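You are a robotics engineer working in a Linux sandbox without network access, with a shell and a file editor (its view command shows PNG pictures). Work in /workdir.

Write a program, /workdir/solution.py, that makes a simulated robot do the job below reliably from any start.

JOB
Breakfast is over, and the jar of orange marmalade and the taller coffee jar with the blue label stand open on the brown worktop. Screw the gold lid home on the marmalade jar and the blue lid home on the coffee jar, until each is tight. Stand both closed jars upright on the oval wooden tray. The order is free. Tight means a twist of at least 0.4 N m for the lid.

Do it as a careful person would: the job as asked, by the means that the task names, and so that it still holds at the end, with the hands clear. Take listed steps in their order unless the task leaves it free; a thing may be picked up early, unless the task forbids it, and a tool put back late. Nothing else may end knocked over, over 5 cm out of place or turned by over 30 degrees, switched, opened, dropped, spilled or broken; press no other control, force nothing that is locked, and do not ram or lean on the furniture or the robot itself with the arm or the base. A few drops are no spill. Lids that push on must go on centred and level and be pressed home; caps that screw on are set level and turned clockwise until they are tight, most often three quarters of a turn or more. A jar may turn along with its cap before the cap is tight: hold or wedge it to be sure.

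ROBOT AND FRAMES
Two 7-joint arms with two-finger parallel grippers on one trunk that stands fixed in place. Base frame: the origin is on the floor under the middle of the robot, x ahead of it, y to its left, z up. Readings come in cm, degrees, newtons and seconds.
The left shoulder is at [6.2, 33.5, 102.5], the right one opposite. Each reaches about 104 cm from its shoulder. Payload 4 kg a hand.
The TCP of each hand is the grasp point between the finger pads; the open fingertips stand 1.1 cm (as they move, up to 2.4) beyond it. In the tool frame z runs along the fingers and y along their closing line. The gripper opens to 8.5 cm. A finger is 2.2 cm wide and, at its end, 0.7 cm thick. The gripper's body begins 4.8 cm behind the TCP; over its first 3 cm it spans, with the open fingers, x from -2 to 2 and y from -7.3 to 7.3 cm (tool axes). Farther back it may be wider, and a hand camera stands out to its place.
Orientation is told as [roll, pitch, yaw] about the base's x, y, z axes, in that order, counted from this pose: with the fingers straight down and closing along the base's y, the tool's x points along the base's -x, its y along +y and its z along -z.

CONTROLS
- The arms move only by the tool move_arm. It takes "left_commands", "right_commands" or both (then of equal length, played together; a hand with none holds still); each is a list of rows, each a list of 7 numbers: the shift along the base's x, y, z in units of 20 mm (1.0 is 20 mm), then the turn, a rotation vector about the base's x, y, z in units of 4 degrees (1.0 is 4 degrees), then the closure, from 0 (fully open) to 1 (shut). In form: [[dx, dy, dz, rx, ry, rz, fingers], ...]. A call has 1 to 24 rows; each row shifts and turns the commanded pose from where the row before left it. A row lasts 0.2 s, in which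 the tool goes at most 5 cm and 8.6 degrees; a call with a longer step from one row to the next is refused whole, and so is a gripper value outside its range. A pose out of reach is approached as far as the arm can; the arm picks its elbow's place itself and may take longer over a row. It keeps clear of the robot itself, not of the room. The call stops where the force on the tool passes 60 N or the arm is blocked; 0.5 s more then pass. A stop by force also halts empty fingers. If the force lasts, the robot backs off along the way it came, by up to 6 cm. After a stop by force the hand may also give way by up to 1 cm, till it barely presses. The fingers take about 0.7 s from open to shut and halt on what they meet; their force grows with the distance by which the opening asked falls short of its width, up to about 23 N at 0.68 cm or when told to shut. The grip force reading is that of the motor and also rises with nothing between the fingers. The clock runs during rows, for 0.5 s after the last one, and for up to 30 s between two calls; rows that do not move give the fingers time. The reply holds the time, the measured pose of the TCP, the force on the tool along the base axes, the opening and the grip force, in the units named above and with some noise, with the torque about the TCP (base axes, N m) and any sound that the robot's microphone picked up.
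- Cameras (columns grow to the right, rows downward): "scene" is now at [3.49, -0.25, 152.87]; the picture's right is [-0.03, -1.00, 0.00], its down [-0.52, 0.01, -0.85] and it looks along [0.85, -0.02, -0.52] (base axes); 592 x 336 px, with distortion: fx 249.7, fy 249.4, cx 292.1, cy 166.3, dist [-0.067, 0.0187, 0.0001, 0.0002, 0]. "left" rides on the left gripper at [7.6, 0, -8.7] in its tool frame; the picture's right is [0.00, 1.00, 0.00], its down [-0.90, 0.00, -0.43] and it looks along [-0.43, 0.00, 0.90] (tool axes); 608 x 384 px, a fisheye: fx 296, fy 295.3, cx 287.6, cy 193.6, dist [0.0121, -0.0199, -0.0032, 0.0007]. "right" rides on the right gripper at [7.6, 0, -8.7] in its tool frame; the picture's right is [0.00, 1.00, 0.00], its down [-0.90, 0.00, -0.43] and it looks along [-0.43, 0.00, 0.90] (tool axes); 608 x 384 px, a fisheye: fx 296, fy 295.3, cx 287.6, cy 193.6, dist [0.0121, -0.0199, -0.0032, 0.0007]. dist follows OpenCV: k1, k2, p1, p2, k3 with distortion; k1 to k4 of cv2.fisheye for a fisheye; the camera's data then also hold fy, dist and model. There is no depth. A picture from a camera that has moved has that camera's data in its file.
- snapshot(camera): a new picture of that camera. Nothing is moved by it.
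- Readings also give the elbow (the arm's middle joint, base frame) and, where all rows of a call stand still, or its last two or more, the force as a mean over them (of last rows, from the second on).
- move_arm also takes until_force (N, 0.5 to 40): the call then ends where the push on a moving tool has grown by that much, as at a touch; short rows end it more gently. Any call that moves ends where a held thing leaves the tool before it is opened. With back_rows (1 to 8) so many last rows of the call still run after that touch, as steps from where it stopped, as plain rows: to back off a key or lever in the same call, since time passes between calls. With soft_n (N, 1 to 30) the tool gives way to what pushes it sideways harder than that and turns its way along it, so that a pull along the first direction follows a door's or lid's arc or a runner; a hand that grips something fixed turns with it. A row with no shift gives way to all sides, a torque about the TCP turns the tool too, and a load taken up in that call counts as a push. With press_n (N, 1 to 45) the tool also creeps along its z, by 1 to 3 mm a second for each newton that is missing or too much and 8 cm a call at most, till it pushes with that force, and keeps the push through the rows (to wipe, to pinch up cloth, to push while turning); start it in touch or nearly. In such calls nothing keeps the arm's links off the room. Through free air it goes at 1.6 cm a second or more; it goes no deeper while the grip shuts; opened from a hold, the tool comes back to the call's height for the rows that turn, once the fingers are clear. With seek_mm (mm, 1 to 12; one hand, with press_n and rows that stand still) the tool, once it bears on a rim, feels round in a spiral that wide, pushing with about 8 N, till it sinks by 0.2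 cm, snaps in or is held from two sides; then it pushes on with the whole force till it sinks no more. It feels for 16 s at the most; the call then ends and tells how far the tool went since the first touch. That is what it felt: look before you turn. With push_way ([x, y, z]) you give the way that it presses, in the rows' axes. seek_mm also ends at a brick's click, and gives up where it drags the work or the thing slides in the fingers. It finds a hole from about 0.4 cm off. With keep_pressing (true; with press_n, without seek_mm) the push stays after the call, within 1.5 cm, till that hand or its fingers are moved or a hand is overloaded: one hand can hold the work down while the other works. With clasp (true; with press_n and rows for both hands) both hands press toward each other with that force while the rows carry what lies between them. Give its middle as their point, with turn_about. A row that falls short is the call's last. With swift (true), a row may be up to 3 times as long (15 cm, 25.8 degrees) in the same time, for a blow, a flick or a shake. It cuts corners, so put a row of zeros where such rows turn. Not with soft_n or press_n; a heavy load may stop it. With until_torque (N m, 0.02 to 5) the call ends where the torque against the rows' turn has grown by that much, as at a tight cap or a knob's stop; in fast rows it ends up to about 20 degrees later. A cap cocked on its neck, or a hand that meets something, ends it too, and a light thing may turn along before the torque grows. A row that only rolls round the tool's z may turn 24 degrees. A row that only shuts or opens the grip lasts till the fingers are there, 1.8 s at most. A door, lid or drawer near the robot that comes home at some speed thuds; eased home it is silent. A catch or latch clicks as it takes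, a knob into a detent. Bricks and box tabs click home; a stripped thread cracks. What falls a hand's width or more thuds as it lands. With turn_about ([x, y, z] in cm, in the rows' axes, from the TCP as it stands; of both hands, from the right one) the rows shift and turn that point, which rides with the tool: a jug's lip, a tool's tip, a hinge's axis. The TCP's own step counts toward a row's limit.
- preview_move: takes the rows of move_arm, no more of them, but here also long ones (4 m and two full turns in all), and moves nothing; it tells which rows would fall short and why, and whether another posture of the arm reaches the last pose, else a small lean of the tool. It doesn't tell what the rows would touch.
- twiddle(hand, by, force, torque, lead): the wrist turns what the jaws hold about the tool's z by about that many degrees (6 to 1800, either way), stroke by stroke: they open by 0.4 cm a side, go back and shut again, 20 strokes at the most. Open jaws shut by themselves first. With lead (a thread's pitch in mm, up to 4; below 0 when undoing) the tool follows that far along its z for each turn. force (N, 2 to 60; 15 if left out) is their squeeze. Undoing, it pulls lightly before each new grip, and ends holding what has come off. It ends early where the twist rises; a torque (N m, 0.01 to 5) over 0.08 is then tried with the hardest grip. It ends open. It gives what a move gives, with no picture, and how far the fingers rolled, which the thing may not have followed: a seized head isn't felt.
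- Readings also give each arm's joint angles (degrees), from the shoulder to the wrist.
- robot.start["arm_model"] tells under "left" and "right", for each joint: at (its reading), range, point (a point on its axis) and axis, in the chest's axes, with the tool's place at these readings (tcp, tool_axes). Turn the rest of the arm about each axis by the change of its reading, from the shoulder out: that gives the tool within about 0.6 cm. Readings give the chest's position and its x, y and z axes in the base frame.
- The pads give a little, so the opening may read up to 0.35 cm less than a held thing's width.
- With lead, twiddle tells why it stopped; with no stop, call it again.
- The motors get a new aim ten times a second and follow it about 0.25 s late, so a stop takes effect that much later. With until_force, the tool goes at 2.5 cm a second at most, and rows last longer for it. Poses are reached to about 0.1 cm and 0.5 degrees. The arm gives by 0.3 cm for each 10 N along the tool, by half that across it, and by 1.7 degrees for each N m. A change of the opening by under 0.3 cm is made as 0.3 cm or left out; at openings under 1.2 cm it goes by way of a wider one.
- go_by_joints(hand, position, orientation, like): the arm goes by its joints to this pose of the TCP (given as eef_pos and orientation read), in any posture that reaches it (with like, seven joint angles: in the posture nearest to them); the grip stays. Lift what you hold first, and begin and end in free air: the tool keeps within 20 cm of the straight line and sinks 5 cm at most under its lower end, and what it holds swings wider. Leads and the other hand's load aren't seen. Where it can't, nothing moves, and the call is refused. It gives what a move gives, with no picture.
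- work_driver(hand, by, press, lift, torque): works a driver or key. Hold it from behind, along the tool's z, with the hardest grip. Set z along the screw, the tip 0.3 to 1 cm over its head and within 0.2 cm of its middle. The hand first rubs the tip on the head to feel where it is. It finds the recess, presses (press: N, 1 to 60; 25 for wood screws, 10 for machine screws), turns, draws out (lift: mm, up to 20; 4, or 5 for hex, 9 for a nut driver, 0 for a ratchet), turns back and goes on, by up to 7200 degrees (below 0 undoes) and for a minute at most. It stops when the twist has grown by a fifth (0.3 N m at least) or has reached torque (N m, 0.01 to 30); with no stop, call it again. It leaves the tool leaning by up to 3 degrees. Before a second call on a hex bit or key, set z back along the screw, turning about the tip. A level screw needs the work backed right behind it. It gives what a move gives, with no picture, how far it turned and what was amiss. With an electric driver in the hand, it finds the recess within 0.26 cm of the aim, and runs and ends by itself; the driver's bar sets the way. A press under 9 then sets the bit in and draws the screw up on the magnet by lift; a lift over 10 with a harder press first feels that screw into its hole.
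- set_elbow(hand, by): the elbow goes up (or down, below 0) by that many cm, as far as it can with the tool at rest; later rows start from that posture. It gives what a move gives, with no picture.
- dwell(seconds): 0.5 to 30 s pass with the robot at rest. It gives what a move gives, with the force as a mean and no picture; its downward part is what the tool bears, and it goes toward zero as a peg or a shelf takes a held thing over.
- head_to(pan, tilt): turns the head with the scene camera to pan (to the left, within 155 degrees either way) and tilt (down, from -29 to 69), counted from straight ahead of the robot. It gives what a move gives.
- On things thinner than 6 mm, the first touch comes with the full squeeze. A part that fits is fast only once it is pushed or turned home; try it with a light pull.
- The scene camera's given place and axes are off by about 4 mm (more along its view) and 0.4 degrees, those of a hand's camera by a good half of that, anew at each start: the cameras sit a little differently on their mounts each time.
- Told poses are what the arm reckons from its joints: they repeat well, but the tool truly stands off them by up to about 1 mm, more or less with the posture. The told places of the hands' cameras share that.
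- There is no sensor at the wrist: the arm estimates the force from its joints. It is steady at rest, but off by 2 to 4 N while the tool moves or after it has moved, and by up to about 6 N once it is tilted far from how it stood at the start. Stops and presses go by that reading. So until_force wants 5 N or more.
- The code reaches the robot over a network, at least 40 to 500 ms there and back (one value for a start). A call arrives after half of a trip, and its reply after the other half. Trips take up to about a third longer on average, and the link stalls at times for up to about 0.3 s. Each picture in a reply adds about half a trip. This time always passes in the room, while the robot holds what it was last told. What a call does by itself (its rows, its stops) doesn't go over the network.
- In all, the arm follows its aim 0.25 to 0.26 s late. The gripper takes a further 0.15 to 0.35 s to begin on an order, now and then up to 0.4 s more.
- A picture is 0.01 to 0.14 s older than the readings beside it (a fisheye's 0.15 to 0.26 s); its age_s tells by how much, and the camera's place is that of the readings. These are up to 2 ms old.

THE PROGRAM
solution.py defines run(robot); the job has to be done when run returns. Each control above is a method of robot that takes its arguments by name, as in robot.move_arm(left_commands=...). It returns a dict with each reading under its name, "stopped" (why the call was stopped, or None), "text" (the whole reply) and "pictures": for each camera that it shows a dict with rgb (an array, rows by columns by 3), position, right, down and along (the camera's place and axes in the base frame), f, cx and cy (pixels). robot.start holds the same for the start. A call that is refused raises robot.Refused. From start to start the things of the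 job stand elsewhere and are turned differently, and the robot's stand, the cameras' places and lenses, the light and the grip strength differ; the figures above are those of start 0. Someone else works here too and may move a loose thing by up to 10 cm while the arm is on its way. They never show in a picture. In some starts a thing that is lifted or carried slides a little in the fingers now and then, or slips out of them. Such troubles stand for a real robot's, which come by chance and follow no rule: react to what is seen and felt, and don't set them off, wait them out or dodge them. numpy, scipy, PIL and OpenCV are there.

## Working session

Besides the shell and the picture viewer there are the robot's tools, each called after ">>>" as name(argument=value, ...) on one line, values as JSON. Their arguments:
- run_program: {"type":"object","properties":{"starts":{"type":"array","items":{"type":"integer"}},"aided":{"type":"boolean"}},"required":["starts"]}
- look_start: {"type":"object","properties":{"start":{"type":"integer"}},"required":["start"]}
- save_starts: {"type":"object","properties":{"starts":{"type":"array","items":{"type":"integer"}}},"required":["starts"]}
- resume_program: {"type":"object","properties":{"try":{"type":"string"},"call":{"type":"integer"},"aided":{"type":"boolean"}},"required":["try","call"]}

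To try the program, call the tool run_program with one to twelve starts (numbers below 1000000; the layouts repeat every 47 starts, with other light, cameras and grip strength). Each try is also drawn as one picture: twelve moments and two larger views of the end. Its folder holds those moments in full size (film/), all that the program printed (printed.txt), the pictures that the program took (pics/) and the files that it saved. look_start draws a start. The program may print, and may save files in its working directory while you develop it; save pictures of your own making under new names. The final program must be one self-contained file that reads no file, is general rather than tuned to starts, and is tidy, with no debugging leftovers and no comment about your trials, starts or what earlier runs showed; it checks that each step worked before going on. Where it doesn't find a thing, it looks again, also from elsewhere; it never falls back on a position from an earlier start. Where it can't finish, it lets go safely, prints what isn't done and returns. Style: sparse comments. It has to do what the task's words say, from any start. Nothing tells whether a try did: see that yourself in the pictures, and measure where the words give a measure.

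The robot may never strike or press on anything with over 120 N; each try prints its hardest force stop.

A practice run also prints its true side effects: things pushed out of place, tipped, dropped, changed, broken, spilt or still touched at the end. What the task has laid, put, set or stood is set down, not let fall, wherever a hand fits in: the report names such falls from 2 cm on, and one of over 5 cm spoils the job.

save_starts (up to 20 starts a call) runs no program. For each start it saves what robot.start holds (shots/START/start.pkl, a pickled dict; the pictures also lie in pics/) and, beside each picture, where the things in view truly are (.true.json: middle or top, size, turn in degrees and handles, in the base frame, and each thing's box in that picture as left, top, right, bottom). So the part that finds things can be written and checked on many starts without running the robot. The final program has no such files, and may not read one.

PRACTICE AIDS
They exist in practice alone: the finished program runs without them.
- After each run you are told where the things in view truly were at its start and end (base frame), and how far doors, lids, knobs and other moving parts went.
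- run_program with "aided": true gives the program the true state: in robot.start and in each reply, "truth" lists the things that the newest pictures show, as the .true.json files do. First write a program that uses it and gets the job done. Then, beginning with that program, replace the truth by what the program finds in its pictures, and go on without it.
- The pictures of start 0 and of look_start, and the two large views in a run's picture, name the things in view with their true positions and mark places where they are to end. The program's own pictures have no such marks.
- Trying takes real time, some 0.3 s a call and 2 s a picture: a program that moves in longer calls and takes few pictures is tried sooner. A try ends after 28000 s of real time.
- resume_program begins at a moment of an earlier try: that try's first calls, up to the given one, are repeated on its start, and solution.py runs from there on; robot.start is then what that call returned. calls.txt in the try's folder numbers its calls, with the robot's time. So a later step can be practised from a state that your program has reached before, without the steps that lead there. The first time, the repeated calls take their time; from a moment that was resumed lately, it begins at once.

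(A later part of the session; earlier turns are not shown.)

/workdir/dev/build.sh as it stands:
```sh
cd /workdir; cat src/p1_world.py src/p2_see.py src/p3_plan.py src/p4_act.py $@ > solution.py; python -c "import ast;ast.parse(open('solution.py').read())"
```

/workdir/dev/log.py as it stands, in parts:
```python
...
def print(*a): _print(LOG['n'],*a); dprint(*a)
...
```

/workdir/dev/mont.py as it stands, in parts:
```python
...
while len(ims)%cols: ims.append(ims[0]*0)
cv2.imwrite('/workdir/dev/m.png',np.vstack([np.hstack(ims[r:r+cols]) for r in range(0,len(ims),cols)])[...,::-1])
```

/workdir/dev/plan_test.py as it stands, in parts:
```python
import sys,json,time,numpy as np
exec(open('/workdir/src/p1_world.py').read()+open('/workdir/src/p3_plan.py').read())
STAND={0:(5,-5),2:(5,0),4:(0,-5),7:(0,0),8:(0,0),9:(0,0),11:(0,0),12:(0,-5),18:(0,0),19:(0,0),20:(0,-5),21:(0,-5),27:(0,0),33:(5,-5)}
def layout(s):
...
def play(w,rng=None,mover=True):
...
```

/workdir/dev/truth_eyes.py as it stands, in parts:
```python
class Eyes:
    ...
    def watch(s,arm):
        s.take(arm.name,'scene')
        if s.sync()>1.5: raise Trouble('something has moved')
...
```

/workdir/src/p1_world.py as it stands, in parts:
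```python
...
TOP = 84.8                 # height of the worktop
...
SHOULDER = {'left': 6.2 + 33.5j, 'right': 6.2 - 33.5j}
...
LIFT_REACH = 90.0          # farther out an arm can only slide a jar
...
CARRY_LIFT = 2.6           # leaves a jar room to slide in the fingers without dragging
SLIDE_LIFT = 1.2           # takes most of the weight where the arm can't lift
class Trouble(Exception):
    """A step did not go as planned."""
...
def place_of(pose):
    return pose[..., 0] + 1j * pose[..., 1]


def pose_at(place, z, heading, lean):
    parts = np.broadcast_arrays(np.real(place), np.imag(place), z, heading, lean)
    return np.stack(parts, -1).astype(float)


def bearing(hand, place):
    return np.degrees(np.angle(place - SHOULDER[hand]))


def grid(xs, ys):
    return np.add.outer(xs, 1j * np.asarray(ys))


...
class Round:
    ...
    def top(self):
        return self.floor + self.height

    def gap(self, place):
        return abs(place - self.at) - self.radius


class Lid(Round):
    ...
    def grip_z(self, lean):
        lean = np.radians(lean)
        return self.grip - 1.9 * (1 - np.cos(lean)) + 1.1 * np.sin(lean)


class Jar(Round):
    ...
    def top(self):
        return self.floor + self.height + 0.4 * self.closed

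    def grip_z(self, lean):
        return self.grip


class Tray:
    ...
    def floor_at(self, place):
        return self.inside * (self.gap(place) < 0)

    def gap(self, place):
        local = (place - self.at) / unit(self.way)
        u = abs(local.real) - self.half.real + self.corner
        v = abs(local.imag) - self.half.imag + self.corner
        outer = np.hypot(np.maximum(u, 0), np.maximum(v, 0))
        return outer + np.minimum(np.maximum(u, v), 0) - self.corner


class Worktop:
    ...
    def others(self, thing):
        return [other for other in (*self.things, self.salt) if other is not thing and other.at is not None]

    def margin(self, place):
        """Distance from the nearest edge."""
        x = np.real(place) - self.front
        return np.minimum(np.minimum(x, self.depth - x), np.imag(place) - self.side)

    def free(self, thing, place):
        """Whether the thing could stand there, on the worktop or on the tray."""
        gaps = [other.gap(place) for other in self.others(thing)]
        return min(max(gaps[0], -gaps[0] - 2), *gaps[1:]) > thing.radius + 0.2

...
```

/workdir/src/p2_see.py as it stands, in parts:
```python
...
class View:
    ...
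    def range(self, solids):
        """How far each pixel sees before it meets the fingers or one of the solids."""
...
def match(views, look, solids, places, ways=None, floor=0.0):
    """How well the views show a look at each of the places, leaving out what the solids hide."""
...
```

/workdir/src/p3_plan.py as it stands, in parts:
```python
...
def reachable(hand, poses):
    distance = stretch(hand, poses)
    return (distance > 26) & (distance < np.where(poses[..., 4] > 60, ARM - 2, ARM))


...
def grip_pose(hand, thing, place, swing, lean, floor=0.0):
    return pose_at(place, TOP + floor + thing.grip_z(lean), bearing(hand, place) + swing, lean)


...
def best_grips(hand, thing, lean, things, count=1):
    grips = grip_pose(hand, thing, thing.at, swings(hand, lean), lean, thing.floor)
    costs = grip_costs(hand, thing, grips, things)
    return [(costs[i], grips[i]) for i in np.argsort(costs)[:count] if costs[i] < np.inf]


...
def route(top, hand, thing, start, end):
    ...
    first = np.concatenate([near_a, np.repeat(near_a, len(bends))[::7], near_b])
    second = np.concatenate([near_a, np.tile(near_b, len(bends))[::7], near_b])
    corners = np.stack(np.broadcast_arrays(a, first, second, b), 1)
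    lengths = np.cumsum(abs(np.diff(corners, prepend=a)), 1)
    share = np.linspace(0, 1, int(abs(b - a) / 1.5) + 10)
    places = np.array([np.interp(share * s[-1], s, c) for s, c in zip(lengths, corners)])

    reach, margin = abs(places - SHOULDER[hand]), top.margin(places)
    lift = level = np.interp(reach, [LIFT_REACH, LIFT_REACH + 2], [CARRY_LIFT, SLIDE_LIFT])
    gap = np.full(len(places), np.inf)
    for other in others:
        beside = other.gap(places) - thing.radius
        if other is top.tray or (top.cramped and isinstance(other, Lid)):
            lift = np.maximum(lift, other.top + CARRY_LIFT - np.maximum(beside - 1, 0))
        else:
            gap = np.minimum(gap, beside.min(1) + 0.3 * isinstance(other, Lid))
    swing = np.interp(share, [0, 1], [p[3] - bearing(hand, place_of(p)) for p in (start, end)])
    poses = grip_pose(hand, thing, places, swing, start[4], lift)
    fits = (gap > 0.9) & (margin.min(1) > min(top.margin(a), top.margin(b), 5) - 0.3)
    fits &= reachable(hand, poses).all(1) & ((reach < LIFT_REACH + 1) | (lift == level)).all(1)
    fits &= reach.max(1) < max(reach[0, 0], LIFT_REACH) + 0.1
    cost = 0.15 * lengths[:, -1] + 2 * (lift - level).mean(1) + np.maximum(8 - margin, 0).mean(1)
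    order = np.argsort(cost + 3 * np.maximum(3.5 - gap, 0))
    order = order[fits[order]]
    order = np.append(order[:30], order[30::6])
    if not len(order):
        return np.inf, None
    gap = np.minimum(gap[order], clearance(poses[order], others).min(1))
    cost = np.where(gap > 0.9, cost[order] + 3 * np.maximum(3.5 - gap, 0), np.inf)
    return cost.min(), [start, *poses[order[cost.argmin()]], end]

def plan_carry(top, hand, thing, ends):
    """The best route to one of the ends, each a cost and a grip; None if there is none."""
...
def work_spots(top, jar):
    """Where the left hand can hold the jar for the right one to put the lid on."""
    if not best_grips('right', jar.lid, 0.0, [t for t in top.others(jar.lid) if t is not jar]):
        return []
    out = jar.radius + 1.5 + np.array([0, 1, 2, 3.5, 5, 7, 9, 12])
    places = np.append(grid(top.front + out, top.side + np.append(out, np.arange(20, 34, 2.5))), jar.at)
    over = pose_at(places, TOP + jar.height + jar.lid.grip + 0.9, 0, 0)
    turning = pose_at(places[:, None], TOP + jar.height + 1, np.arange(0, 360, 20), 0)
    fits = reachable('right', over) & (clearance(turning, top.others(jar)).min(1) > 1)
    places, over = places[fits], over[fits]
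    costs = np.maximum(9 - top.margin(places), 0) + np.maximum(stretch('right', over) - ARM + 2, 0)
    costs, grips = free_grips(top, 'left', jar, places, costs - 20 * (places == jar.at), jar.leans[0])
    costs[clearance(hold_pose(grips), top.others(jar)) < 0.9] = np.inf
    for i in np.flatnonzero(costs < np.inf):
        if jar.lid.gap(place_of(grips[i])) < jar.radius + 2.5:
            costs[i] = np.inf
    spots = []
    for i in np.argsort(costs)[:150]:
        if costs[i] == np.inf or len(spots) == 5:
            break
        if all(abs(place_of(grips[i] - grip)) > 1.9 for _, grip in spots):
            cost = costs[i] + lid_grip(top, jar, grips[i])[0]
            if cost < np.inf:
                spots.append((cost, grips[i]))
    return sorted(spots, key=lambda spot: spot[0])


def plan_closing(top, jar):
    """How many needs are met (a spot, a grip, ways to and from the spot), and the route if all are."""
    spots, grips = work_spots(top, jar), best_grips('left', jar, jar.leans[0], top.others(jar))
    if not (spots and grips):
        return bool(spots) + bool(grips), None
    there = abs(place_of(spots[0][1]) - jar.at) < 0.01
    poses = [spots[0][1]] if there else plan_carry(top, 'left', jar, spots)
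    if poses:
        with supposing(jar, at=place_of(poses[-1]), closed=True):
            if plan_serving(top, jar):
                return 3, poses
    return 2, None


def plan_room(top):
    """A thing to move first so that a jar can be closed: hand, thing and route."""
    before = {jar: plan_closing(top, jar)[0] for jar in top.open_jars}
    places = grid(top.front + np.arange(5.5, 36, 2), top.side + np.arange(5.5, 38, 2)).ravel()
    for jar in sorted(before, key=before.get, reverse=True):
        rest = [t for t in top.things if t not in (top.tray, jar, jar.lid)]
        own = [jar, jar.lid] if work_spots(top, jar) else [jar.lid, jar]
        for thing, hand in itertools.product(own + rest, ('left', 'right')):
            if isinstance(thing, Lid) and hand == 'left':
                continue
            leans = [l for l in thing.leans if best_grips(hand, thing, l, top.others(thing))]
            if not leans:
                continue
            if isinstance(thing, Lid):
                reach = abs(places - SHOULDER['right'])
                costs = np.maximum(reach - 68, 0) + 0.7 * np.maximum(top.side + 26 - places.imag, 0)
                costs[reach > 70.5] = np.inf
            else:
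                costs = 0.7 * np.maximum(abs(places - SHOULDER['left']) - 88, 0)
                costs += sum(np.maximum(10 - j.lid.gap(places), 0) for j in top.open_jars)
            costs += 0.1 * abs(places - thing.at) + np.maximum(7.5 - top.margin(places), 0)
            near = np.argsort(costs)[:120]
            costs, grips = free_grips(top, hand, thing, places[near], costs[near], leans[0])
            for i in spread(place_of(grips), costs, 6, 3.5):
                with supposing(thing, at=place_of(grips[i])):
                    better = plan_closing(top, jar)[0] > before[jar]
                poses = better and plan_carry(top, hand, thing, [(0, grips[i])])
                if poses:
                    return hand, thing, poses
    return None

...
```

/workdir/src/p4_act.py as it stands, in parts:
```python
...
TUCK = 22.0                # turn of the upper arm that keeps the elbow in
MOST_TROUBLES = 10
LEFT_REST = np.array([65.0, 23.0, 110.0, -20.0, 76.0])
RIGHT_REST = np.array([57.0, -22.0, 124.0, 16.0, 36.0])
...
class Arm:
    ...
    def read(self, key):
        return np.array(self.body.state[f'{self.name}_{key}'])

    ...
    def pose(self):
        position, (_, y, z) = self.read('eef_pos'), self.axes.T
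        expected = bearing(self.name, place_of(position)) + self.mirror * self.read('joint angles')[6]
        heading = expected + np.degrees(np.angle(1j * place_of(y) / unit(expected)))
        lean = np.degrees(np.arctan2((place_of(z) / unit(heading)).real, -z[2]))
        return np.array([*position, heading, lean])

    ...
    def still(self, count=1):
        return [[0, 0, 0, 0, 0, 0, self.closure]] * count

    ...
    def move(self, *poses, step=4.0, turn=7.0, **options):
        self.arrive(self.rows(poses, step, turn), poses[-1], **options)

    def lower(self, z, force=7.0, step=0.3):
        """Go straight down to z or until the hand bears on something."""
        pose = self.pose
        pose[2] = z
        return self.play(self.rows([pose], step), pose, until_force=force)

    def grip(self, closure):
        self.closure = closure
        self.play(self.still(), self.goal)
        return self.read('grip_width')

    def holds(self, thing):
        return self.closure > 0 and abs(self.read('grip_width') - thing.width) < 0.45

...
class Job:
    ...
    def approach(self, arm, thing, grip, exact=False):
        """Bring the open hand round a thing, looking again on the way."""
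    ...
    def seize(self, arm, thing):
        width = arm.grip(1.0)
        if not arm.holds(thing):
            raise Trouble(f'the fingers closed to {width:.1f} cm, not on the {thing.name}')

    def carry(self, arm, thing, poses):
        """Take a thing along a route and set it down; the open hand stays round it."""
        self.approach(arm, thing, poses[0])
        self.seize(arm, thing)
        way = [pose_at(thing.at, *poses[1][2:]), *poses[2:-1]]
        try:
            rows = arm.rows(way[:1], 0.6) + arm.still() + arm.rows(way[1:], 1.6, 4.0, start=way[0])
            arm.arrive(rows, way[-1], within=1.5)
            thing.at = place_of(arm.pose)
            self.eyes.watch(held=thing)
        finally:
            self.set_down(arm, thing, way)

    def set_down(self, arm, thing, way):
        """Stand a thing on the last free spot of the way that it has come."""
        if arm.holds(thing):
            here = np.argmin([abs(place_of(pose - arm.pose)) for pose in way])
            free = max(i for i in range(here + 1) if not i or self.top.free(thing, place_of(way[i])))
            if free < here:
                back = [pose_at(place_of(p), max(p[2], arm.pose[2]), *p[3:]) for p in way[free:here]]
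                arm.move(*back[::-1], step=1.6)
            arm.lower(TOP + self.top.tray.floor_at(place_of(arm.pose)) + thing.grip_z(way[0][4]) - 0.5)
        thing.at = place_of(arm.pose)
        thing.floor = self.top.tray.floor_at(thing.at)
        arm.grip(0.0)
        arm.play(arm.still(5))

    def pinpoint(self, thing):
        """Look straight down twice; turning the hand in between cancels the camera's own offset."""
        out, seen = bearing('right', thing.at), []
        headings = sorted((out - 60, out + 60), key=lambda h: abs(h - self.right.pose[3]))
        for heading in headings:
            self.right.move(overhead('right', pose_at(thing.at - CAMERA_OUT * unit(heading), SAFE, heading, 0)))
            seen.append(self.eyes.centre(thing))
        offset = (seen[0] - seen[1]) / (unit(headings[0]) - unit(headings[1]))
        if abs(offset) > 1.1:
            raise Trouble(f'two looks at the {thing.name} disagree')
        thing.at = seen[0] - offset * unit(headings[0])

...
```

```bash
cd /workdir && cat > dev/weight.py <<'EOF'
import sys,glob,re,numpy as np,collections
R=collections.defaultdict(list)
for d in sorted(sum((glob.glob(f'/workdir/runs/{p}_*') for p in sys.argv[1:]),[])):
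    ref=None; thing=None
    for l in open(d+'/log.txt' if glob.glob(d+'/log.txt') else d+'/printed.txt'):
        m=re.match(r'\s+PLAN \w+ (\w+ \w+)',l)
        if m: thing=m[1]; ref=None; continue
        m=re.match(r'\s*(\d+)\s+(\S+) [LR] \S+ (\S*) \| (\S+) (\S+) (\S+) (\S+) (\S+) F \S+ \S+ (\S+) .* w (\S+)',l)
        if not m or not thing or 'jar' not in thing: continue
        if m[3].startswith('grip<seize<carry'): ref=(float(m[9]),float(m[10])); last=None
        elif m[3].startswith('arrive<carry') and ref is not None:
            R[thing].append((round(float(m[9])-ref[0],1),round(float(m[10])-ref[1],2),d[-11:]+':'+m[1]))
for k,v in R.items():
    a=np.array([x[0] for x in v]); print(k,len(a),np.percentile(a,[0,5,25,50,75,90,95,98]).round(1)); print(sorted(v)[-16:])
    print(sorted(v,key=lambda x:-abs(x[1]))[:14])
EOF
python dev/weight.py 024 025 026 027 028 029 030 033 034
```

```text
marmalade jar 220 [-9.5 -8.  -6.4 -5.4 -4.5 -3.5 -2.7  0.5]
[(-2.9, 0.0, '030_start25:48'), (-2.9, 0.0, '034_start97:113'), (-2.8, 0.0, '030_start25:113'), (-2.7, -0.04, '033_start57:25'), (-2.7, 0.0, '34_start106:171'), (-2.4, 0.0, '34_start106:170'), (-2.3, 0.0, '030_start48:88'), (-2.2, 0.0, '029_start62:213'), (-2.1, 0.0, '030_start25:49'), (-2.0, 0.0, '029_start62:212'), (-0.1, 0.13, '027_start48:101'), (0.9, 0.03, '/030_start2:72'), (1.1, 0.18, '028_start79:88'), (2.6, -0.08, '030_start65:51'), (3.1, -0.37, '034_start98:26'), (3.5, -0.37, '034_start98:25')]
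[(3.5, -0.37, '034_start98:25'), (3.1, -0.37, '034_start98:26'), (1.1, 0.18, '028_start79:88'), (-8.4, -0.16, '030_start27:102'), (-7.5, -0.16, '030_start27:103'), (-0.1, 0.13, '027_start48:101'), (2.6, -0.08, '030_start65:51'), (-8.1, -0.08, '034_start98:51'), (-8.0, -0.08, '034_start98:52'), (-5.2, -0.07, '027_start55:24'), (-4.5, -0.07, '027_start55:25'), (-4.9, -0.07, '027_start55:85'), (-4.4, -0.07, '027_start55:86'), (-5.9, -0.07, '030_start24:139')]
coffee jar 218 [-9.7 -7.9 -6.5 -5.6 -4.7 -4.1 -3.  -2.3]
[(-3.5, -0.03, '028_start58:125'), (-3.4, 0.0, '34_start112:234'), (-3.2, 0.0, '/030_start2:251'), (-3.2, 0.0, '028_start79:114'), (-3.0, 0.0, '028_start79:115'), (-2.9, -0.03, '028_start58:124'), (-2.9, 0.0, '34_start103:310'), (-2.7, 0.0, '030_start27:220'), (-2.6, -0.05, '030_start24:229'), (-2.5, 0.0, '/030_start2:318'), (-2.4, 0.0, '028_start83:138'), (-2.3, 0.0, '033_start24:268'), (-2.2, 0.0, '34_start103:309'), (-1.4, 0.0, '033_start24:267'), (-0.5, 0.04, '030_start48:114'), (1.7, 0.25, '030_start48:113')]
[(-6.3, 0.27, '34_start106:116'), (-6.0, 0.27, '34_start106:117'), (-6.0, 0.27, '34_start106:118'), (-6.8, 0.27, '34_start111:170'), (-6.6, 0.27, '34_start111:171'), (-4.9, 0.25, '027_start55:138'), (-6.0, 0.25, '028_start49:185'), (1.7, 0.25, '030_start48:113'), (-6.0, 0.24, '027_start55:202'), (-5.9, 0.24, '027_start55:203'), (-5.1, 0.24, '34_start109:115'), (-4.3, 0.24, '34_start109:116'), (-6.4, 0.24, '034_start98:145'), (-6.5, 0.24, '034_start98:146')]
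```

```bash
cd /workdir && python - <<'EOF'
def sub(path, old, new):
    s = open(path).read()
    assert s.count(old) == 1, (path, old, s.count(old))
    open(path, 'w').write(s.replace(old, new))

p = 'src/p4_act.py'
a = open(p).read()
start, end = a.index("    def carry(self"), a.index("    def pinpoint(self")
new = '''    def carry(self, arm, thing, poses):
        """Take a thing along a route and set it down; the open hand stays round it."""
        self.approach(arm, thing, poses[0])
        self.seize(arm, thing)
        way = [pose_at(thing.at, *poses[1][2:]), *poses[2:-1]]
        stops = [i for i, pose in enumerate(way) if self.top.free(thing, place_of(pose))]
        unloaded = arm.read('contact_force')[2]
        try:
            arm.move(way[0], step=0.6, within=1.5)
            for i in range(1, len(way), LEG):
                arm.move(*way[i:i + LEG], step=1.6, turn=4.0, within=1.5)
                weight = unloaded - arm.read('contact_force')[2]
                lifted = abs(place_of(arm.pose) - SHOULDER[arm.name]) < LIFT_REACH
                if not arm.holds(thing) or (isinstance(thing, Jar) and lifted and weight < 1.0):
                    raise Trouble(f'the {thing.name} has slipped')
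            thing.at = place_of(arm.pose)
            self.eyes.watch(held=thing)
        finally:
            self.set_down(arm, thing, way, stops)

    def set_down(self, arm, thing, way, stops):
        """Stand a thing at the last of the stops on its way so far that is still free."""
        if arm.holds(thing):
            here = np.argmin([abs(place_of(pose - arm.pose)) for pose in way])
            stop = max((i for i in stops if i <= here and self.top.free(thing, place_of(way[i]))), default=0)
            if stop < here:
                back = [pose_at(place_of(pose), arm.pose[2] + 0.5, *pose[3:]) for pose in way[stop:here + 1]]
                arm.move(*back[::-1], step=1.6)
            arm.lower(TOP + self.top.tray.floor_at(place_of(arm.pose)) + thing.grip_z(way[0][4]) - 0.5)
        thing.at = place_of(arm.pose)
        thing.floor = self.top.tray.floor_at(thing.at)
        arm.grip(0.0)
        arm.play(arm.still(5))

'''
open(p, 'w').write(a[:start] + new + a[end:])
sub(p, "MOST_TROUBLES = 10\n", "LEG = 4                    # poses of a route between two checks of the load\nMOST_TROUBLES = 10\n")
sub('src/p3_plan.py', """    swing = np.interp(share, [0, 1], [p[3]""", """    lift = np.maximum.accumulate(lift, 1)
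    swing = np.interp(share, [0, 1], [p[3]""")
sub('src/p1_world.py', "max(gaps[0], -gaps[0] - 2)", "max(gaps[0] - 0.5, -gaps[0] - 2)")
EOF
bash dev/build.sh dev/log.py dev/log2.py; cat dev/plan_test.py; nproc
```

```text
import sys,json,time,numpy as np
exec(open('/workdir/src/p1_world.py').read()+open('/workdir/src/p3_plan.py').read())
STAND={0:(5,-5),2:(5,0),4:(0,-5),7:(0,0),8:(0,0),9:(0,0),11:(0,0),12:(0,-5),18:(0,0),19:(0,0),20:(0,-5),21:(0,-5),27:(0,0),33:(5,-5)}
def layout(s):
    th={}
    for c in ['scene','left','right']:
        for t in json.load(open(f'/workdir/shots/{s}/pics/000_{c}.true.json'))['things']:
            if 'size' in t: th[t['name']+(str(t['size'][2]) if t['name']=='lid' else '')]=t
    w=Worktop(); C=lambda n: complex(*th[n]['centre'][:2])
    off=C('lid2.6')-(67-19j) if 'lid2.6' in th else C('lid1.4')-(68-6j) if 'lid1.4' in th else complex(*STAND[s])
    w.jars[0].at=C('orange marmalade jar'); w.jars[1].at=C('coffee jar'); w.jars[0].lid.at=68-6j+off; w.jars[1].lid.at=67-19j+off
    w.tray.at=C('oval wooden tray'); w.tray.way=th['oval wooden tray']['yaw']+90
    w.front=58.8+off.real; w.side=-32.2+off.imag
    if 'salt shaker' in th: w.salt.at=C('salt shaker')
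    return w
def f(p): return f"({p[0]:.1f},{p[1]:.1f}|{p[3]:.0f})"
def play(w,rng=None,mover=True):
    log=[]; moved=rng is None or not mover
    if rng is not None:
        for t in w.things: t.at+=complex(*rng.normal(0,.35,2))
        w.tray.way+=rng.normal(0,4); w.front+=rng.normal(0,.3); w.side+=rng.normal(0,.3)
    for n in range(16):
        if all(w.served(j) for j in w.jars): return True,log
        if not moved and rng.random()<.5:
            for _ in range(50):
                t=rng.choice([t for t in w.things if t is not w.tray and not(t in w.jars and w.served(t))]); p=t.at+rng.uniform(4,10)*unit(rng.uniform(0,360))
                if w.margin(p)>t.radius and min(o.gap(p) for o in w.others(t))>t.radius+1.5:
                    t.at=p; moved=True; log.append(f'MOVED {t.name} {p:.1f}'); break
        if all(w.served(j) for j in w.jars): return True,log
        try: h,t,r,c=plan_step(w)
        except Trouble: return False,log+['no room',str({t.name:np.round(t.at,1) for t in w.things})]
        t.at=place_of(r[-1])+(complex(*rng.normal(0,.12,2)) if rng is not None else 0); t.floor=.6*(w.tray.gap(t.at)<0)
        if c: t.closed=True
        log.append(f"{'!'*w.cramped}{'CLOSE' if c else h[0]} {t.name[:4]} {f(r[0])}>{f(r[-1])}"+(f' l{r[0][4]:.0f}' if 0<r[0][4]<60 else ''))
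    return False,log
if __name__=='__main__':
    seed=int(sys.argv[1]) if len(sys.argv)>1 else 0
    for s in range(37):
        t=time.time(); w=layout(s); ok,log=play(w,np.random.default_rng(seed*100+s) if seed else None,seed>=10)
        if not seed or not ok or len(log)>8 or time.time()-t>40: print(s,ok,f'{time.time()-t:.1f}s',f'front {w.front:.0f} side {w.side:.0f}','; '.join(log),flush=True)
2
```

```bash
cd /workdir && for s in 0 3 13 14; do (timeout 560 python dev/plan_test.py $s > /tmp/pt$s.txt 2>&1 &) ; done; sleep 200; for s in 0 3 13 14; do echo seed $s $(wc -l < /tmp/pt$s.txt); grep -i 'fail\|error\|no room' /tmp/pt$s.txt | cut -c1-250; done; tail -3 /tmp/pt0.txt | cut -c1-250
```

```text
seed 0 25
seed 3 0
seed 13 2
seed 14 3
12 False 36.3s front 59 side -37 MOVED marmalade jar 85.2-15.8j; r blue (66.9,-23.8|39)>(66.6,-19.7|58); no room; {'tray': np.complex128(87.8+7.1j), 'marmalade jar': np.complex128(85.2-15.8j), 'coffee jar': np.complex128(83.5-24.9j), 'gold lid': np.c
22 True 21.1s front 59 side -32 r marm (91.7,-23.1|15)>(80.3,-24.7|15); r blue (67.0,-19.0|-77)>(66.3,-22.7|40); CLOSE marm (80.3,-24.7|-22)>(63.9,-15.1|-24); l marm (63.9,-15.1|-40)>(85.0,13.0|-15); CLOSE coff (81.7,-11.3|-31)>(66.3,-9.7|-36); l cof
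23 True 7.9s front 59 side -32 r gold (68.0,-6.0|24)>(68.3,-8.7|52); CLOSE marm (93.8,-6.9|-25)>(63.9,0.3|-30); l marm (63.9,0.3|-30)>(93.0,19.9|-9); CLOSE coff (79.0,-25.2|-71)>(64.3,-4.7|-33); l coff (64.3,-4.7|-33)>(81.0,19.9|-10)
24 True 16.2s front 54 side -37 r coff (71.2,-21.9|-22)>(79.3,-7.7|19); r gold (63.0,-11.0|52)>(61.3,-13.7|65); CLOSE marm (84.7,-27.3|-30)>(65.9,-32.1|-16); l marm (65.9,-32.1|-24)>(76.5,11.5|-17); CLOSE coff (79.3,-7.7|-29)>(62.8,-9.7|-37); l coff 
```

```bash
cd /workdir && sleep 330; for s in 0 3 13 14; do echo seed $s $(wc -l < /tmp/pt$s.txt); grep 'False' /tmp/pt$s.txt | cut -c1-450; done; pgrep -f plan_test
```

```text
seed 0 37
seed 3 0
seed 13 4
seed 14 5
12 False 36.3s front 59 side -37 MOVED marmalade jar 85.2-15.8j; r blue (66.9,-23.8|39)>(66.6,-19.7|58); no room; {'tray': np.complex128(87.8+7.1j), 'marmalade jar': np.complex128(85.2-15.8j), 'coffee jar': np.complex128(83.5-24.9j), 'gold lid': np.complex128(67.5-10.8j), 'blue lid': np.complex128(66.6-19.6j)}
```

```bash
cd /workdir && cat > /tmp/lay.py <<'EOF'
import sys; sys.argv=['x']; __name__='m'
exec(open('/workdir/dev/plan_test.py').read())
for s in range(37):
    w=layout(s); off=complex(w.front-58.8,w.side+32.2); m,c=w.jars
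    g=lambda j:min(j.gap(k.lid.at)-k.lid.radius for k in w.jars)
    print(s,f'off {off:.0f} m {m.at-off:.0f} c {c.at-off:.0f} t {w.tray.at-off:.0f} {w.tray.way%180:.0f} | jj {abs(m.at-c.at)-7.6:.1f} ml {g(m):.1f} cl {g(c):.1f} mt {w.tray.gap(m.at)-3.6:.1f} ct {w.tray.gap(c.at)-4:.1f} lt {w.tray.gap(m.lid.at)-3:.1f} reachR {abs(m.at-SHOULDER["right"]):.0f} {abs(c.at-SHOULDER["right"]):.0f}')
EOF
python /tmp/lay.py
```

```text
0 off 5-5j m 81-14j c 89-27j t 79+13j 0 | jj 8.0 ml 8.4 cl 16.2 mt 10.9 ct 24.3 lt 4.5 reachR 81 88
1 off 0+0j m 92-9j c 86-26j t 79+13j 0 | jj 10.6 ml 17.4 cl 12.6 mt 7.3 ct 22.9 lt 4.5 reachR 89 80
2 off 5+0j m 81-10j c 86-28j t 73+15j 19 | jj 11.1 ml 6.5 cl 13.3 mt 10.6 ct 28.8 lt 4.3 reachR 83 85
3 off -10+0j m 92-9j c 78-10j t 84+13j 0 | jj 7.1 ml 17.8 cl 3.3 mt 6.5 ct 6.8 lt 6.4 reachR 80 66
4 off 0-5j m 96-14j c 83-22j t 74+16j 179 | jj 7.3 ml 22.5 cl 9.3 mt 18.4 ct 21.9 lt 6.9 reachR 91 77
5 off 5+0j m 90-10j c 81-26j t 75+16j 164 | jj 11.5 ml 15.7 cl 8.5 mt 10.6 ct 25.2 lt 8.4 reachR 92 80
6 off -5+0j m 89-12j c 78-12j t 82+18j 10 | jj 3.7 ml 15.2 cl 4.2 mt 15.5 ct 12.9 lt 9.4 reachR 81 70
7 off 0+0j m 92-11j c 86-26j t 78+12j 0 | jj 8.8 ml 18.2 cl 12.8 mt 9.5 ct 22.6 lt 3.7 reachR 89 80
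8 off 0+0j m 79-12j c 95-24j t 80+16j 166 | jj 12.9 ml 5.6 cl 21.2 mt 10.8 ct 23.7 lt 8.7 reachR 76 89
9 off 0+0j m 83-7j c 93-23j t 92+14j 9 | jj 11.0 ml 8.1 cl 18.9 mt 5.1 ct 20.5 lt 11.9 reachR 81 87
10 off 0+0j m 90-15j c 85-26j t 85+12j 174 | jj 4.8 ml 16.0 cl 12.0 mt 10.8 ct 22.3 lt 6.8 reachR 85 79
11 off 0+0j m 85-1j c 94-14j t 82+17j 1 | jj 9.0 ml 10.7 cl 20.1 mt 1.9 ct 15.8 lt 9.1 reachR 85 90
12 off 0-5j m 95-12j c 84-19j t 88+12j 95 | jj 6.0 ml 21.0 cl 9.6 mt 4.2 ct 10.8 lt 9.1 reachR 90 78
13 off -5+0j m 83-14j c 84-28j t 81+16j 91 | jj 6.4 ml 9.6 cl 11.6 mt 9.1 ct 22.7 lt 5.7 reachR 74 73
14 off 0+0j m 88-9j c 87-21j t 87+14j 11 | jj 4.6 ml 13.6 cl 13.0 mt 6.5 ct 18.0 lt 8.0 reachR 85 82
15 off 0+0j m 82-8j c 89-19j t 86+16j 88 | jj 4.9 ml 7.8 cl 14.3 mt 3.1 ct 13.3 lt 9.0 reachR 80 84
16 off 0+0j m 94-12j c 77-19j t 79+13j 0 | jj 10.7 ml 19.6 cl 2.6 mt 10.3 ct 15.8 lt 4.5 reachR 90 72
17 off 0-5j m 81-11j c 96-13j t 79+13j 0 | jj 7.4 ml 7.0 cl 21.5 mt 7.8 ct 12.2 lt 4.5 reachR 77 91
18 off 0+0j m 90-19j c 76-21j t 79+13j 0 | jj 6.3 ml 16.1 cl 2.2 mt 16.2 ct 17.6 lt 4.5 reachR 85 71
19 off 0+0j m 87-7j c 79-23j t 77+17j 11 | jj 10.1 ml 12.3 cl 5.3 mt 9.6 ct 23.2 lt 6.5 reachR 85 73
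20 off 0-5j m 76-26j c 89-20j t 87+14j 12 | jj 6.3 ml 4.9 cl 15.0 mt 23.6 ct 18.3 lt 8.3 reachR 70 83
21 off 0-5j m 97-9j c 93-27j t 76+16j 94 | jj 10.7 ml 22.4 cl 20.3 mt 12.9 ct 25.8 lt 3.7 reachR 93 87
22 off 0+0j m 92-23j c 82-11j t 79+13j 0 | jj 7.9 ml 18.2 cl 7.6 mt 20.9 ct 8.1 lt 4.5 reachR 86 79
23 off 0+0j m 94-7j c 79-25j t 87+20j 178 | jj 15.9 ml 19.2 cl 6.2 mt 10.8 ct 29.2 lt 14.1 reachR 92 73
24 off -5-5j m 90-22j c 76-17j t 76+15j 13 | jj 6.9 ml 16.1 cl 2.2 mt 23.7 ct 15.0 lt 4.6 reachR 79 66
25 off 5-5j m 84-6j c 84-17j t 84+18j 179 | jj 3.9 ml 9.5 cl 9.4 mt 8.3 ct 19.4 lt 11.2 reachR 86 83
26 off 5+0j m 84-7j c 94-22j t 81+14j 170 | jj 10.4 ml 9.5 cl 19.7 mt 4.1 ct 19.3 lt 6.8 reachR 87 93
27 off 0+0j m 93-9j c 92-22j t 79+13j 0 | jj 5.0 ml 18.7 cl 17.6 mt 7.8 ct 19.1 lt 4.5 reachR 90 86
28 off 0+0j m 86-7j c 81-23j t 81+18j 171 | jj 8.5 ml 11.6 cl 7.2 mt 8.7 ct 23.9 lt 10.7 reachR 84 76
29 off 0+0j m 96-14j c 86-29j t 79+13j 0 | jj 10.5 ml 22.1 cl 13.6 mt 13.1 ct 25.5 lt 4.5 reachR 92 79
30 off -5+0j m 95-9j c 82-14j t 86+13j 177 | jj 6.0 ml 20.5 cl 8.9 mt 6.8 ct 11.8 lt 7.8 reachR 87 74
31 off 0+0j m 93-8j c 81-7j t 79+17j 5 | jj 4.5 ml 18.6 cl 6.1 mt 11.6 ct 7.9 lt 8.2 reachR 90 80
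32 off 0+0j m 94-6j c 89-28j t 79+15j 0 | jj 15.2 ml 19.6 cl 16.2 mt 7.2 ct 27.1 lt 6.8 reachR 92 83
33 off 5-5j m 96-8j c 85-18j t 82+12j 3 | jj 7.2 ml 21.3 cl 10.9 mt 5.9 ct 14.0 lt 4.9 reachR 97 85
34 off 5+0j m 94-26j c 73-28j t 75+16j 93 | jj 13.5 ml 20.9 cl 3.5 mt 25.3 ct 23.0 lt 3.0 reachR 93 72
35 off -5+0j m 78-25j c 90-24j t 79+13j 0 | jj 4.3 ml 5.3 cl 15.9 mt 22.1 ct 21.0 lt 4.5 reachR 67 79
36 off 0+0j m 83-10j c 82-28j t 79+13j 0 | jj 9.8 ml 8.8 cl 10.4 mt 7.7 ct 24.7 lt 4.5 reachR 80 76
```

```bash
cd /workdir && cat > dev/rand_test.py <<'EOF'
import sys; args=sys.argv[1:]; __name__='m'
exec(open('/workdir/dev/plan_test.py').read())
def rand_layout(seed):
    rng=np.random.default_rng(seed); w=layout(rng.integers(37)); off=complex(w.front-58.8,w.side+32.2); m,c=w.jars
    o=layout(rng.integers(37)); o_off=complex(o.front-58.8,o.side+32.2)
    w.tray.at=o.tray.at-o_off+off+complex(*rng.normal(0,1,2)); w.tray.way=o.tray.way+rng.normal(0,5); w.salt.at=None if o.salt.at is None else o.salt.at-o_off+off
    g=lambda j:min(j.gap(k.lid.at)-k.lid.radius for k in w.jars)
    while True:
        m.at=off+complex(rng.uniform(76,97),rng.uniform(-27,-1)); c.at=off+complex(rng.uniform(73,96),rng.uniform(-28.5,-6))
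        if abs(m.at-c.at)-7.6>3.5 and g(m)>3 and g(c)>2 and w.tray.gap(m.at)-3.6>1.8 and w.tray.gap(c.at)-4>3: return w,rng
if args and args[0]!='none':
    for s in (range(int(args[0]),int(args[1])) if args[0]!='l' else map(int,args[1:])):
        t=time.time(); w,rng=rand_layout(s); d=f'm {w.jars[0].at:.0f} c {w.jars[1].at:.0f} t {w.tray.at:.0f} {w.tray.way%180:.0f}'; ok,log=play(w,rng,False)
        print(s,ok,f'{time.time()-t:.0f}s',f'front {w.front:.0f} side {w.side:.0f}',d,'|','; '.join(log),flush=True)
EOF
export OMP_NUM_THREADS=1 OPENBLAS_NUM_THREADS=1; (python dev/rand_test.py 0 100 > /tmp/rt0.txt 2>&1 &); (python dev/rand_test.py 100 200 > /tmp/rt1.txt 2>&1 &); sleep 570; cat /tmp/rt?.txt | wc -l; grep -h False /tmp/rt?.txt | sed 's/np.complex128//g' | cut -c1-420
```

```text
200
22 False 18s front 59 side -32 m 77-13j c 87-27j t 80+14j 88 | l marm (77.6,-12.7|-33)>(80.3,-12.9|-32); l marm (80.2,-12.7|-32)>(80.3,-12.9|-32); l marm (80.3,-13.0|-32)>(80.3,-12.9|-32); l marm (80.2,-12.7|-32)>(80.3,-12.9|-32); l marm (80.2,-12.8|-32)>(80.3,-12.9|-32); l marm (80.4,-13.2|-32)>(80.3,-12.9|-32); l marm (80.4,-12.9|-32)>(80.3,-12.9|-32); l marm (80.1,-13.0|-32)>(80.3,-12.9|-32); l marm (80.3,-12.8|-3
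57 False 4s front 64 side -33 m 101-2j c 91-14j t 89+20j 6 | r blue (71.9,-18.8|13)>(71.2,-15.2|61); CLOSE coff (90.4,-14.1|-30)>(69.2,-27.2|-36); l coff (69.2,-27.2|-44)>(94.1,21.5|-8); r gold (72.5,-6.4|22)>(71.2,-7.2|22) l12; no room; {'tray': (89.6+20j), 'marmalade jar': (101.2-1.6j), 'coffee jar': (94.4+21.6j), 'gold lid': (71.1-7.5j)}
142 False 18s front 64 side -37 m 97-8j c 83-28j t 82+8j 4 | r blue (71.8,-24.5|143)>(71.6,-19.6|102); CLOSE coff (82.9,-27.6|-47)>(69.6,-29.6|-21); l coff (69.4,-29.4|-45)>(88.2,7.6|-18); r gold (73.6,-10.6|27)>(71.6,-13.6|17) l12; l coff (88.2,7.7|-17)>(81.6,-15.6|-33); l coff (81.4,-15.3|-33)>(88.2,7.6|-18); l coff (88.2,7.7|-17)>(81.6,-15.6|-33); l coff (81.6,-15.4|-33)>(88.2,7.6|-18); l coff (88.3,7.7|-17)>(81.6
147 False 2s front 64 side -33 m 97-20j c 80-13j t 85+13j 178 | r gold (72.7,-6.2|6)>(69.4,-5.3|24) l12; no room; {'tray': (84.6+12.2j), 'marmalade jar': (97.5-18.8j), 'coffee jar': (80.3-13.4j), 'gold lid': (69.3-5.2j), 'blue lid': (72.2-18.8j)}
151 False 14s front 64 side -32 m 98-5j c 85-7j t 83+12j 6 | r blue (71.8,-19.6|42)>(71.3,-14.6|76); CLOSE coff (84.1,-7.2|-20)>(69.3,-26.6|-36); l coff (68.9,-26.7|-44)>(88.6,11.6|-15); r gold (72.8,-6.2|30)>(71.3,-8.6|21) l12; no room; {'tray': (82.6+11.6j), 'marmalade jar': (97.8-4.6j), 'coffee jar': (88.7+11.6j), 'gold lid': (71.3-8.4j)}
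177 False 1s front 64 side -37 m 98-28j c 96-13j t 83+7j 179 | r marm (98.3,-27.3|4)>(85.1,-12.0|15); r blue (71.7,-23.9|8)>(71.1,-20.0|72); no room; {'tray': (82.8+6.8j), 'marmalade jar': (85.1-12.2j), 'coffee jar': (96.4-12.8j), 'gold lid': (73.6-10.6j), 'blue lid': (71.4-20.1j)}
186 False 23s front 64 side -37 m 94-7j c 84-22j t 91+11j 18 | r gold (72.7,-11.3|18)>(69.2,-3.8|25); r blue (71.4,-24.0|143)>(71.2,-13.8|62); CLOSE coff (83.9,-22.5|-36)>(69.2,-30.8|-46); l coff (69.3,-30.8|-46)>(93.7,13.9|-13); no room; {'tray': (90.7+10.9j), 'marmalade jar': (93.9-7.1j), 'coffee jar': (93.7+14j), 'gold lid': (69.1-3.8j)}
198 False 28s front 59 side -32 m 92-4j c 84-24j t 78+14j 172 | r blue (66.9,-18.8|14)>(66.2,-14.6|62); CLOSE coff (83.5,-24.4|-37)>(64.2,-25.6|-30); l coff (64.3,-25.6|-45)>(84.1,12.8|-15); no room; {'tray': (78.1+14.3j), 'marmalade jar': (92.4-3.7j), 'coffee jar': (84.3+12.7j), 'gold lid': (68.2-6.3j)}
```

```bash
cd /workdir && cat > dev/rand_dbg.py <<'EOF'
import sys; seeds=list(map(int,sys.argv[1:])); sys.argv=['x','none']
exec(open('/workdir/dev/rand_test.py').read())
ims=[]
for s in seeds:
    w,rng=rand_layout(s); ok,log=play(w,rng,False); print('==',s,ok,len(log))
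    for w.cramped in (True,):
      for j in w.open_jars:
        sp=work_spots(w,j); gl=best_grips('left',j,j.leans[0],w.others(j)); gr=best_grips('right',j,j.leans[0],w.others(j))
        lg=best_grips('right',j.lid,0.,[t for t in w.others(j.lid) if t is not j])
        r=sp and gl and plan_carry(w,'left',j,sp)
        print('  ',j.name,'spots',[f(p) for c,p in sp],'L',bool(gl),'R',bool(gr),'lid0',bool(lg),'lidleans',[l for l in j.lid.leans if best_grips('right',j.lid,l,w.others(j.lid))],'route',bool(r),'level',plan_closing(w,j)[0],f'reach {abs(j.at-SHOULDER["left"]):.1f} {abs(j.at-SHOULDER["right"]):.1f}')
    im=np.full((300,420,3),255,'u1'); P=lambda p:(int(200-5*p.imag+0),int(290-5*(p.real-w.front+8)))
    cv2.rectangle(im,P(complex(w.front,w.side)),P(complex(w.front+41.5,45)),(0,0,0))
    G=grid(np.arange(50,110,.2),np.arange(-20,40,.2)).ravel()
    for p in G[abs(w.tray.gap(G))<.1]: cv2.circle(im,P(p),0,(0,120,200))
    for t,c in zip([*w.jars,*(j.lid for j in w.jars)],[(0,140,255),(30,50,90),(0,200,220),(255,0,0)]):
        if t in w.things: cv2.circle(im,P(t.at),int(5*t.radius),c,-1)
    for h,r,c in (('left',90,(0,180,0)),('left',99.5,(0,180,0)),('right',90,(200,0,200)),('right',71,(200,0,200))): cv2.circle(im,P(SHOULDER[h]),int(5*r),c)
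    cv2.putText(im,str(s),(5,20),0,.6,(0,0,0)); ims.append(im)
while len(ims)%3: ims.append(ims[0]*0)
cv2.imwrite('/workdir/dev/m.png',np.vstack([np.hstack(ims[i:i+3]) for i in range(0,len(ims),3)]))
EOF
OMP_NUM_THREADS=1 python dev/rand_dbg.py 22 57 142 147 151 177 186 198
```

```text
== 22 False 16
   marmalade jar spots ['(63.9,-27.3|-47)', '(65.9,-27.3|-38)', '(68.9,-27.3|-20)', '(70.9,-27.3|-11)'] L True R True lid0 True lidleans [0.0, 12.0, 24.0, 36.0] route True level 3 reach 87.3 76.9
   coffee jar spots [] L False R True lid0 True lidleans [0.0, 12.0, 24.0, 36.0] route False level 0 reach 101.3 80.7
== 57 False 6
   marmalade jar spots ['(69.8,-27.6|-44)', '(70.8,-25.6|-42)', '(70.8,-22.6|-33)', '(72.3,-24.1|-33)', '(69.8,-20.6|-32)'] L False R False lid0 True lidleans [0.0, 12.0, 24.0, 36.0] route False level 1 reach 101.3 100.2
== 142 False 16
   marmalade jar spots ['(72.7,-27.0|-18)', '(69.2,-30.0|-45)', '(69.2,-27.0|-36)', '(71.2,-28.5|-36)', '(69.2,-25.0|-35)'] L False R True lid0 True lidleans [0.0, 12.0, 24.0, 36.0] route False level 1 reach 100.1 94.2
== 147 False 3
   marmalade jar spots ['(69.0,-27.7|-44)', '(71.0,-27.7|-35)'] L False R False lid0 True lidleans [0.0, 12.0, 24.0, 36.0] route False level 1 reach 105.3 92.5
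   coffee jar spots [] L True R True lid0 True lidleans [12.0, 24.0, 36.0] route False level 1 reach 87.7 76.8
== 151 False 6
   marmalade jar spots ['(68.9,-26.0|-44)', '(70.9,-26.0|-43)', '(70.9,-23.5|-33)', '(72.4,-22.0|-24)', '(68.9,-23.5|-42)'] L True R True lid0 True lidleans [0.0, 12.0, 24.0, 36.0] route False level 2 reach 99.3 96.1
== 177 False 4
   marmalade jar spots [] L True R True lid0 False lidleans [] route False level 1 reach 91.2 81.8
   coffee jar spots ['(69.1,-30.0|-13)'] L False R False lid0 True lidleans [0.0, 12.0, 24.0, 36.0] route False level 1 reach 101.4 92.6
== 186 False 6
   marmalade jar spots ['(70.8,-28.7|-44)', '(72.3,-27.2|-43)', '(72.3,-23.2|-33)', '(70.8,-25.2|-42)', '(69.8,-23.2|-42)'] L True R True lid0 True lidleans [0.0, 12.0, 24.0, 36.0] route False level 2 reach 96.7 91.6
== 198 False 5
   marmalade jar spots ['(68.8,-23.5|-34)', '(67.3,-25.0|-44)', '(67.3,-20.0|-33)', '(67.3,-22.0|-42)', '(70.8,-23.5|-33)'] L True R True lid0 True lidleans [0.0, 12.0, 24.0, 36.0] route False level 2 reach 93.9 91.2
```

View /workdir/dev/m.png

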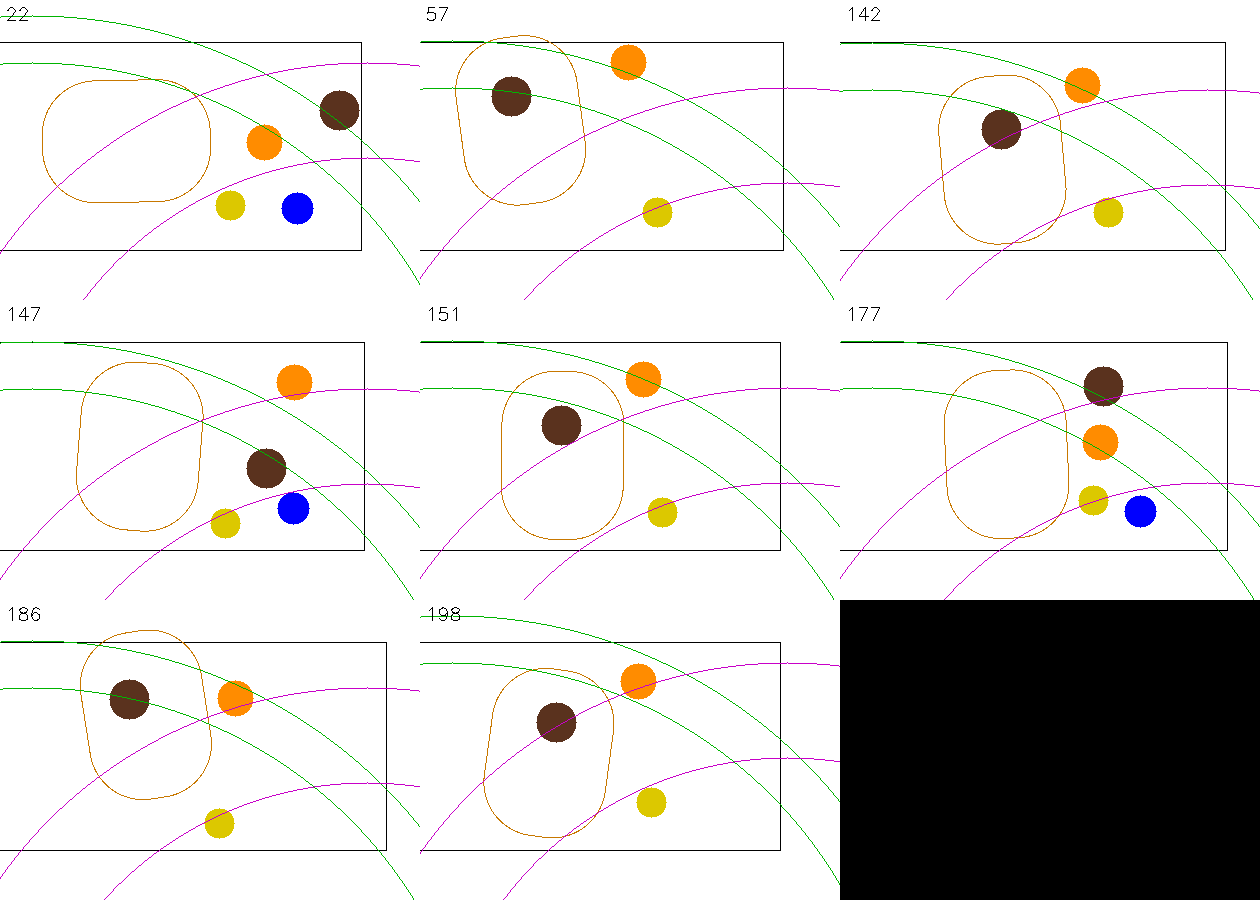

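```bash
cd /workdir && python - <<'EOF'
def sub(path, old, new):
    s = open(path).read()
    assert s.count(old) == 1, (path, old, s.count(old))
    open(path, 'w').write(s.replace(old, new))
p='src/p3_plan.py'
a=open(p).read()
start,end=a.index("    lift = level = np.interp"),a.index("    order = np.argsort(cost + 3")
new='''    lift, gap = np.full(places.shape, CARRY_LIFT), np.full(len(places), np.inf)
    for other in others:
        beside = other.gap(places) - thing.radius
        if other is top.tray or (top.cramped and isinstance(other, Lid)):
            lift = np.maximum(lift, other.top + CARRY_LIFT - np.maximum(beside - 1, 0))
            beside[reach < LIFT_REACH + 0.5] = np.inf
        gap = np.minimum(gap, beside.min(1) + 0.3 * isinstance(other, Lid))
    most = np.interp(reach, [LIFT_REACH, LIFT_REACH + 1.5], [2 * CARRY_LIFT, SLIDE_LIFT])
    swing = np.interp(share, [0, 1], [p[3] - bearing(hand, place_of(p)) for p in (start, end)])
    poses = grip_pose(hand, thing, places, swing, start[4], np.minimum(np.maximum.accumulate(lift, 1), most))
    fits = (gap > 0.9) & (margin.min(1) > min(top.margin(a), top.margin(b), 5) - 0.3)
    fits &= reachable(hand, poses).all(1) & (reach.max(1) < max(reach[0, 0], LIFT_REACH) + 0.1)
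    cost = 0.15 * lengths[:, -1] + 2 * (lift - CARRY_LIFT).mean(1) + np.maximum(8 - margin, 0).mean(1)
'''
open(p,'w').write(a[:start]+new+a[end:])
sub(p,"""    if not best_grips('right', jar.lid, 0.0, [t for t in top.others(jar.lid) if t is not jar]):
        return []
""","")
sub(p,'''    """How many needs are met (a spot, a grip, ways to and from the spot), and the route if all are."""
    spots, grips = work_spots(top, jar), best_grips('left', jar, jar.leans[0], top.others(jar))
    if not (spots and grips):
        return bool(spots) + bool(grips), None
''','''    """How many needs are met (grips on lid and jar, a spot, ways to and from it), and the route if all are."""
    lid_grips = best_grips('right', jar.lid, 0.0, [t for t in top.others(jar.lid) if t is not jar])
    jar_grips = best_grips('left', jar, jar.leans[0], top.others(jar))
    spots = lid_grips and work_spots(top, jar)
    if not (spots and jar_grips):
        return bool(lid_grips) + bool(jar_grips) + bool(spots), None
''')
sub(p,"""                return 3, poses
    return 2, None""","""                return 4, poses
    return 3, None""")
sub(p,"""        rest = [t for t in top.things if t not in (top.tray, jar, jar.lid)]
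        own = [jar, jar.lid] if work_spots(top, jar) else [jar.lid, jar]
""","""        own = [jar, jar.lid] if work_spots(top, jar) else [jar.lid, jar]
        rest = [t for t in top.things if t not in (top.tray, *own, *filter(top.served, top.jars))]
""")
sub(p,"""            near = np.argsort(costs)[:120]
""","""            costs[abs(places - thing.at) < 1.5] = np.inf
            near = np.argsort(costs)[:120]
""")
sub(p,"""            leans = [l for l in thing.leans if best_grips(hand, thing, l, top.others(thing))]""",
"""            leans = [lean for lean in thing.leans if best_grips(hand, thing, lean, top.others(thing))]""")
EOF
export OMP_NUM_THREADS=1 OPENBLAS_NUM_THREADS=1; (python dev/rand_test.py 0 250 > /tmp/rt0.txt 2>&1 &); (python dev/rand_test.py 250 500 > /tmp/rt1.txt 2>&1 &); sleep 575; cat /tmp/rt?.txt | wc -l
```

```text
348
```

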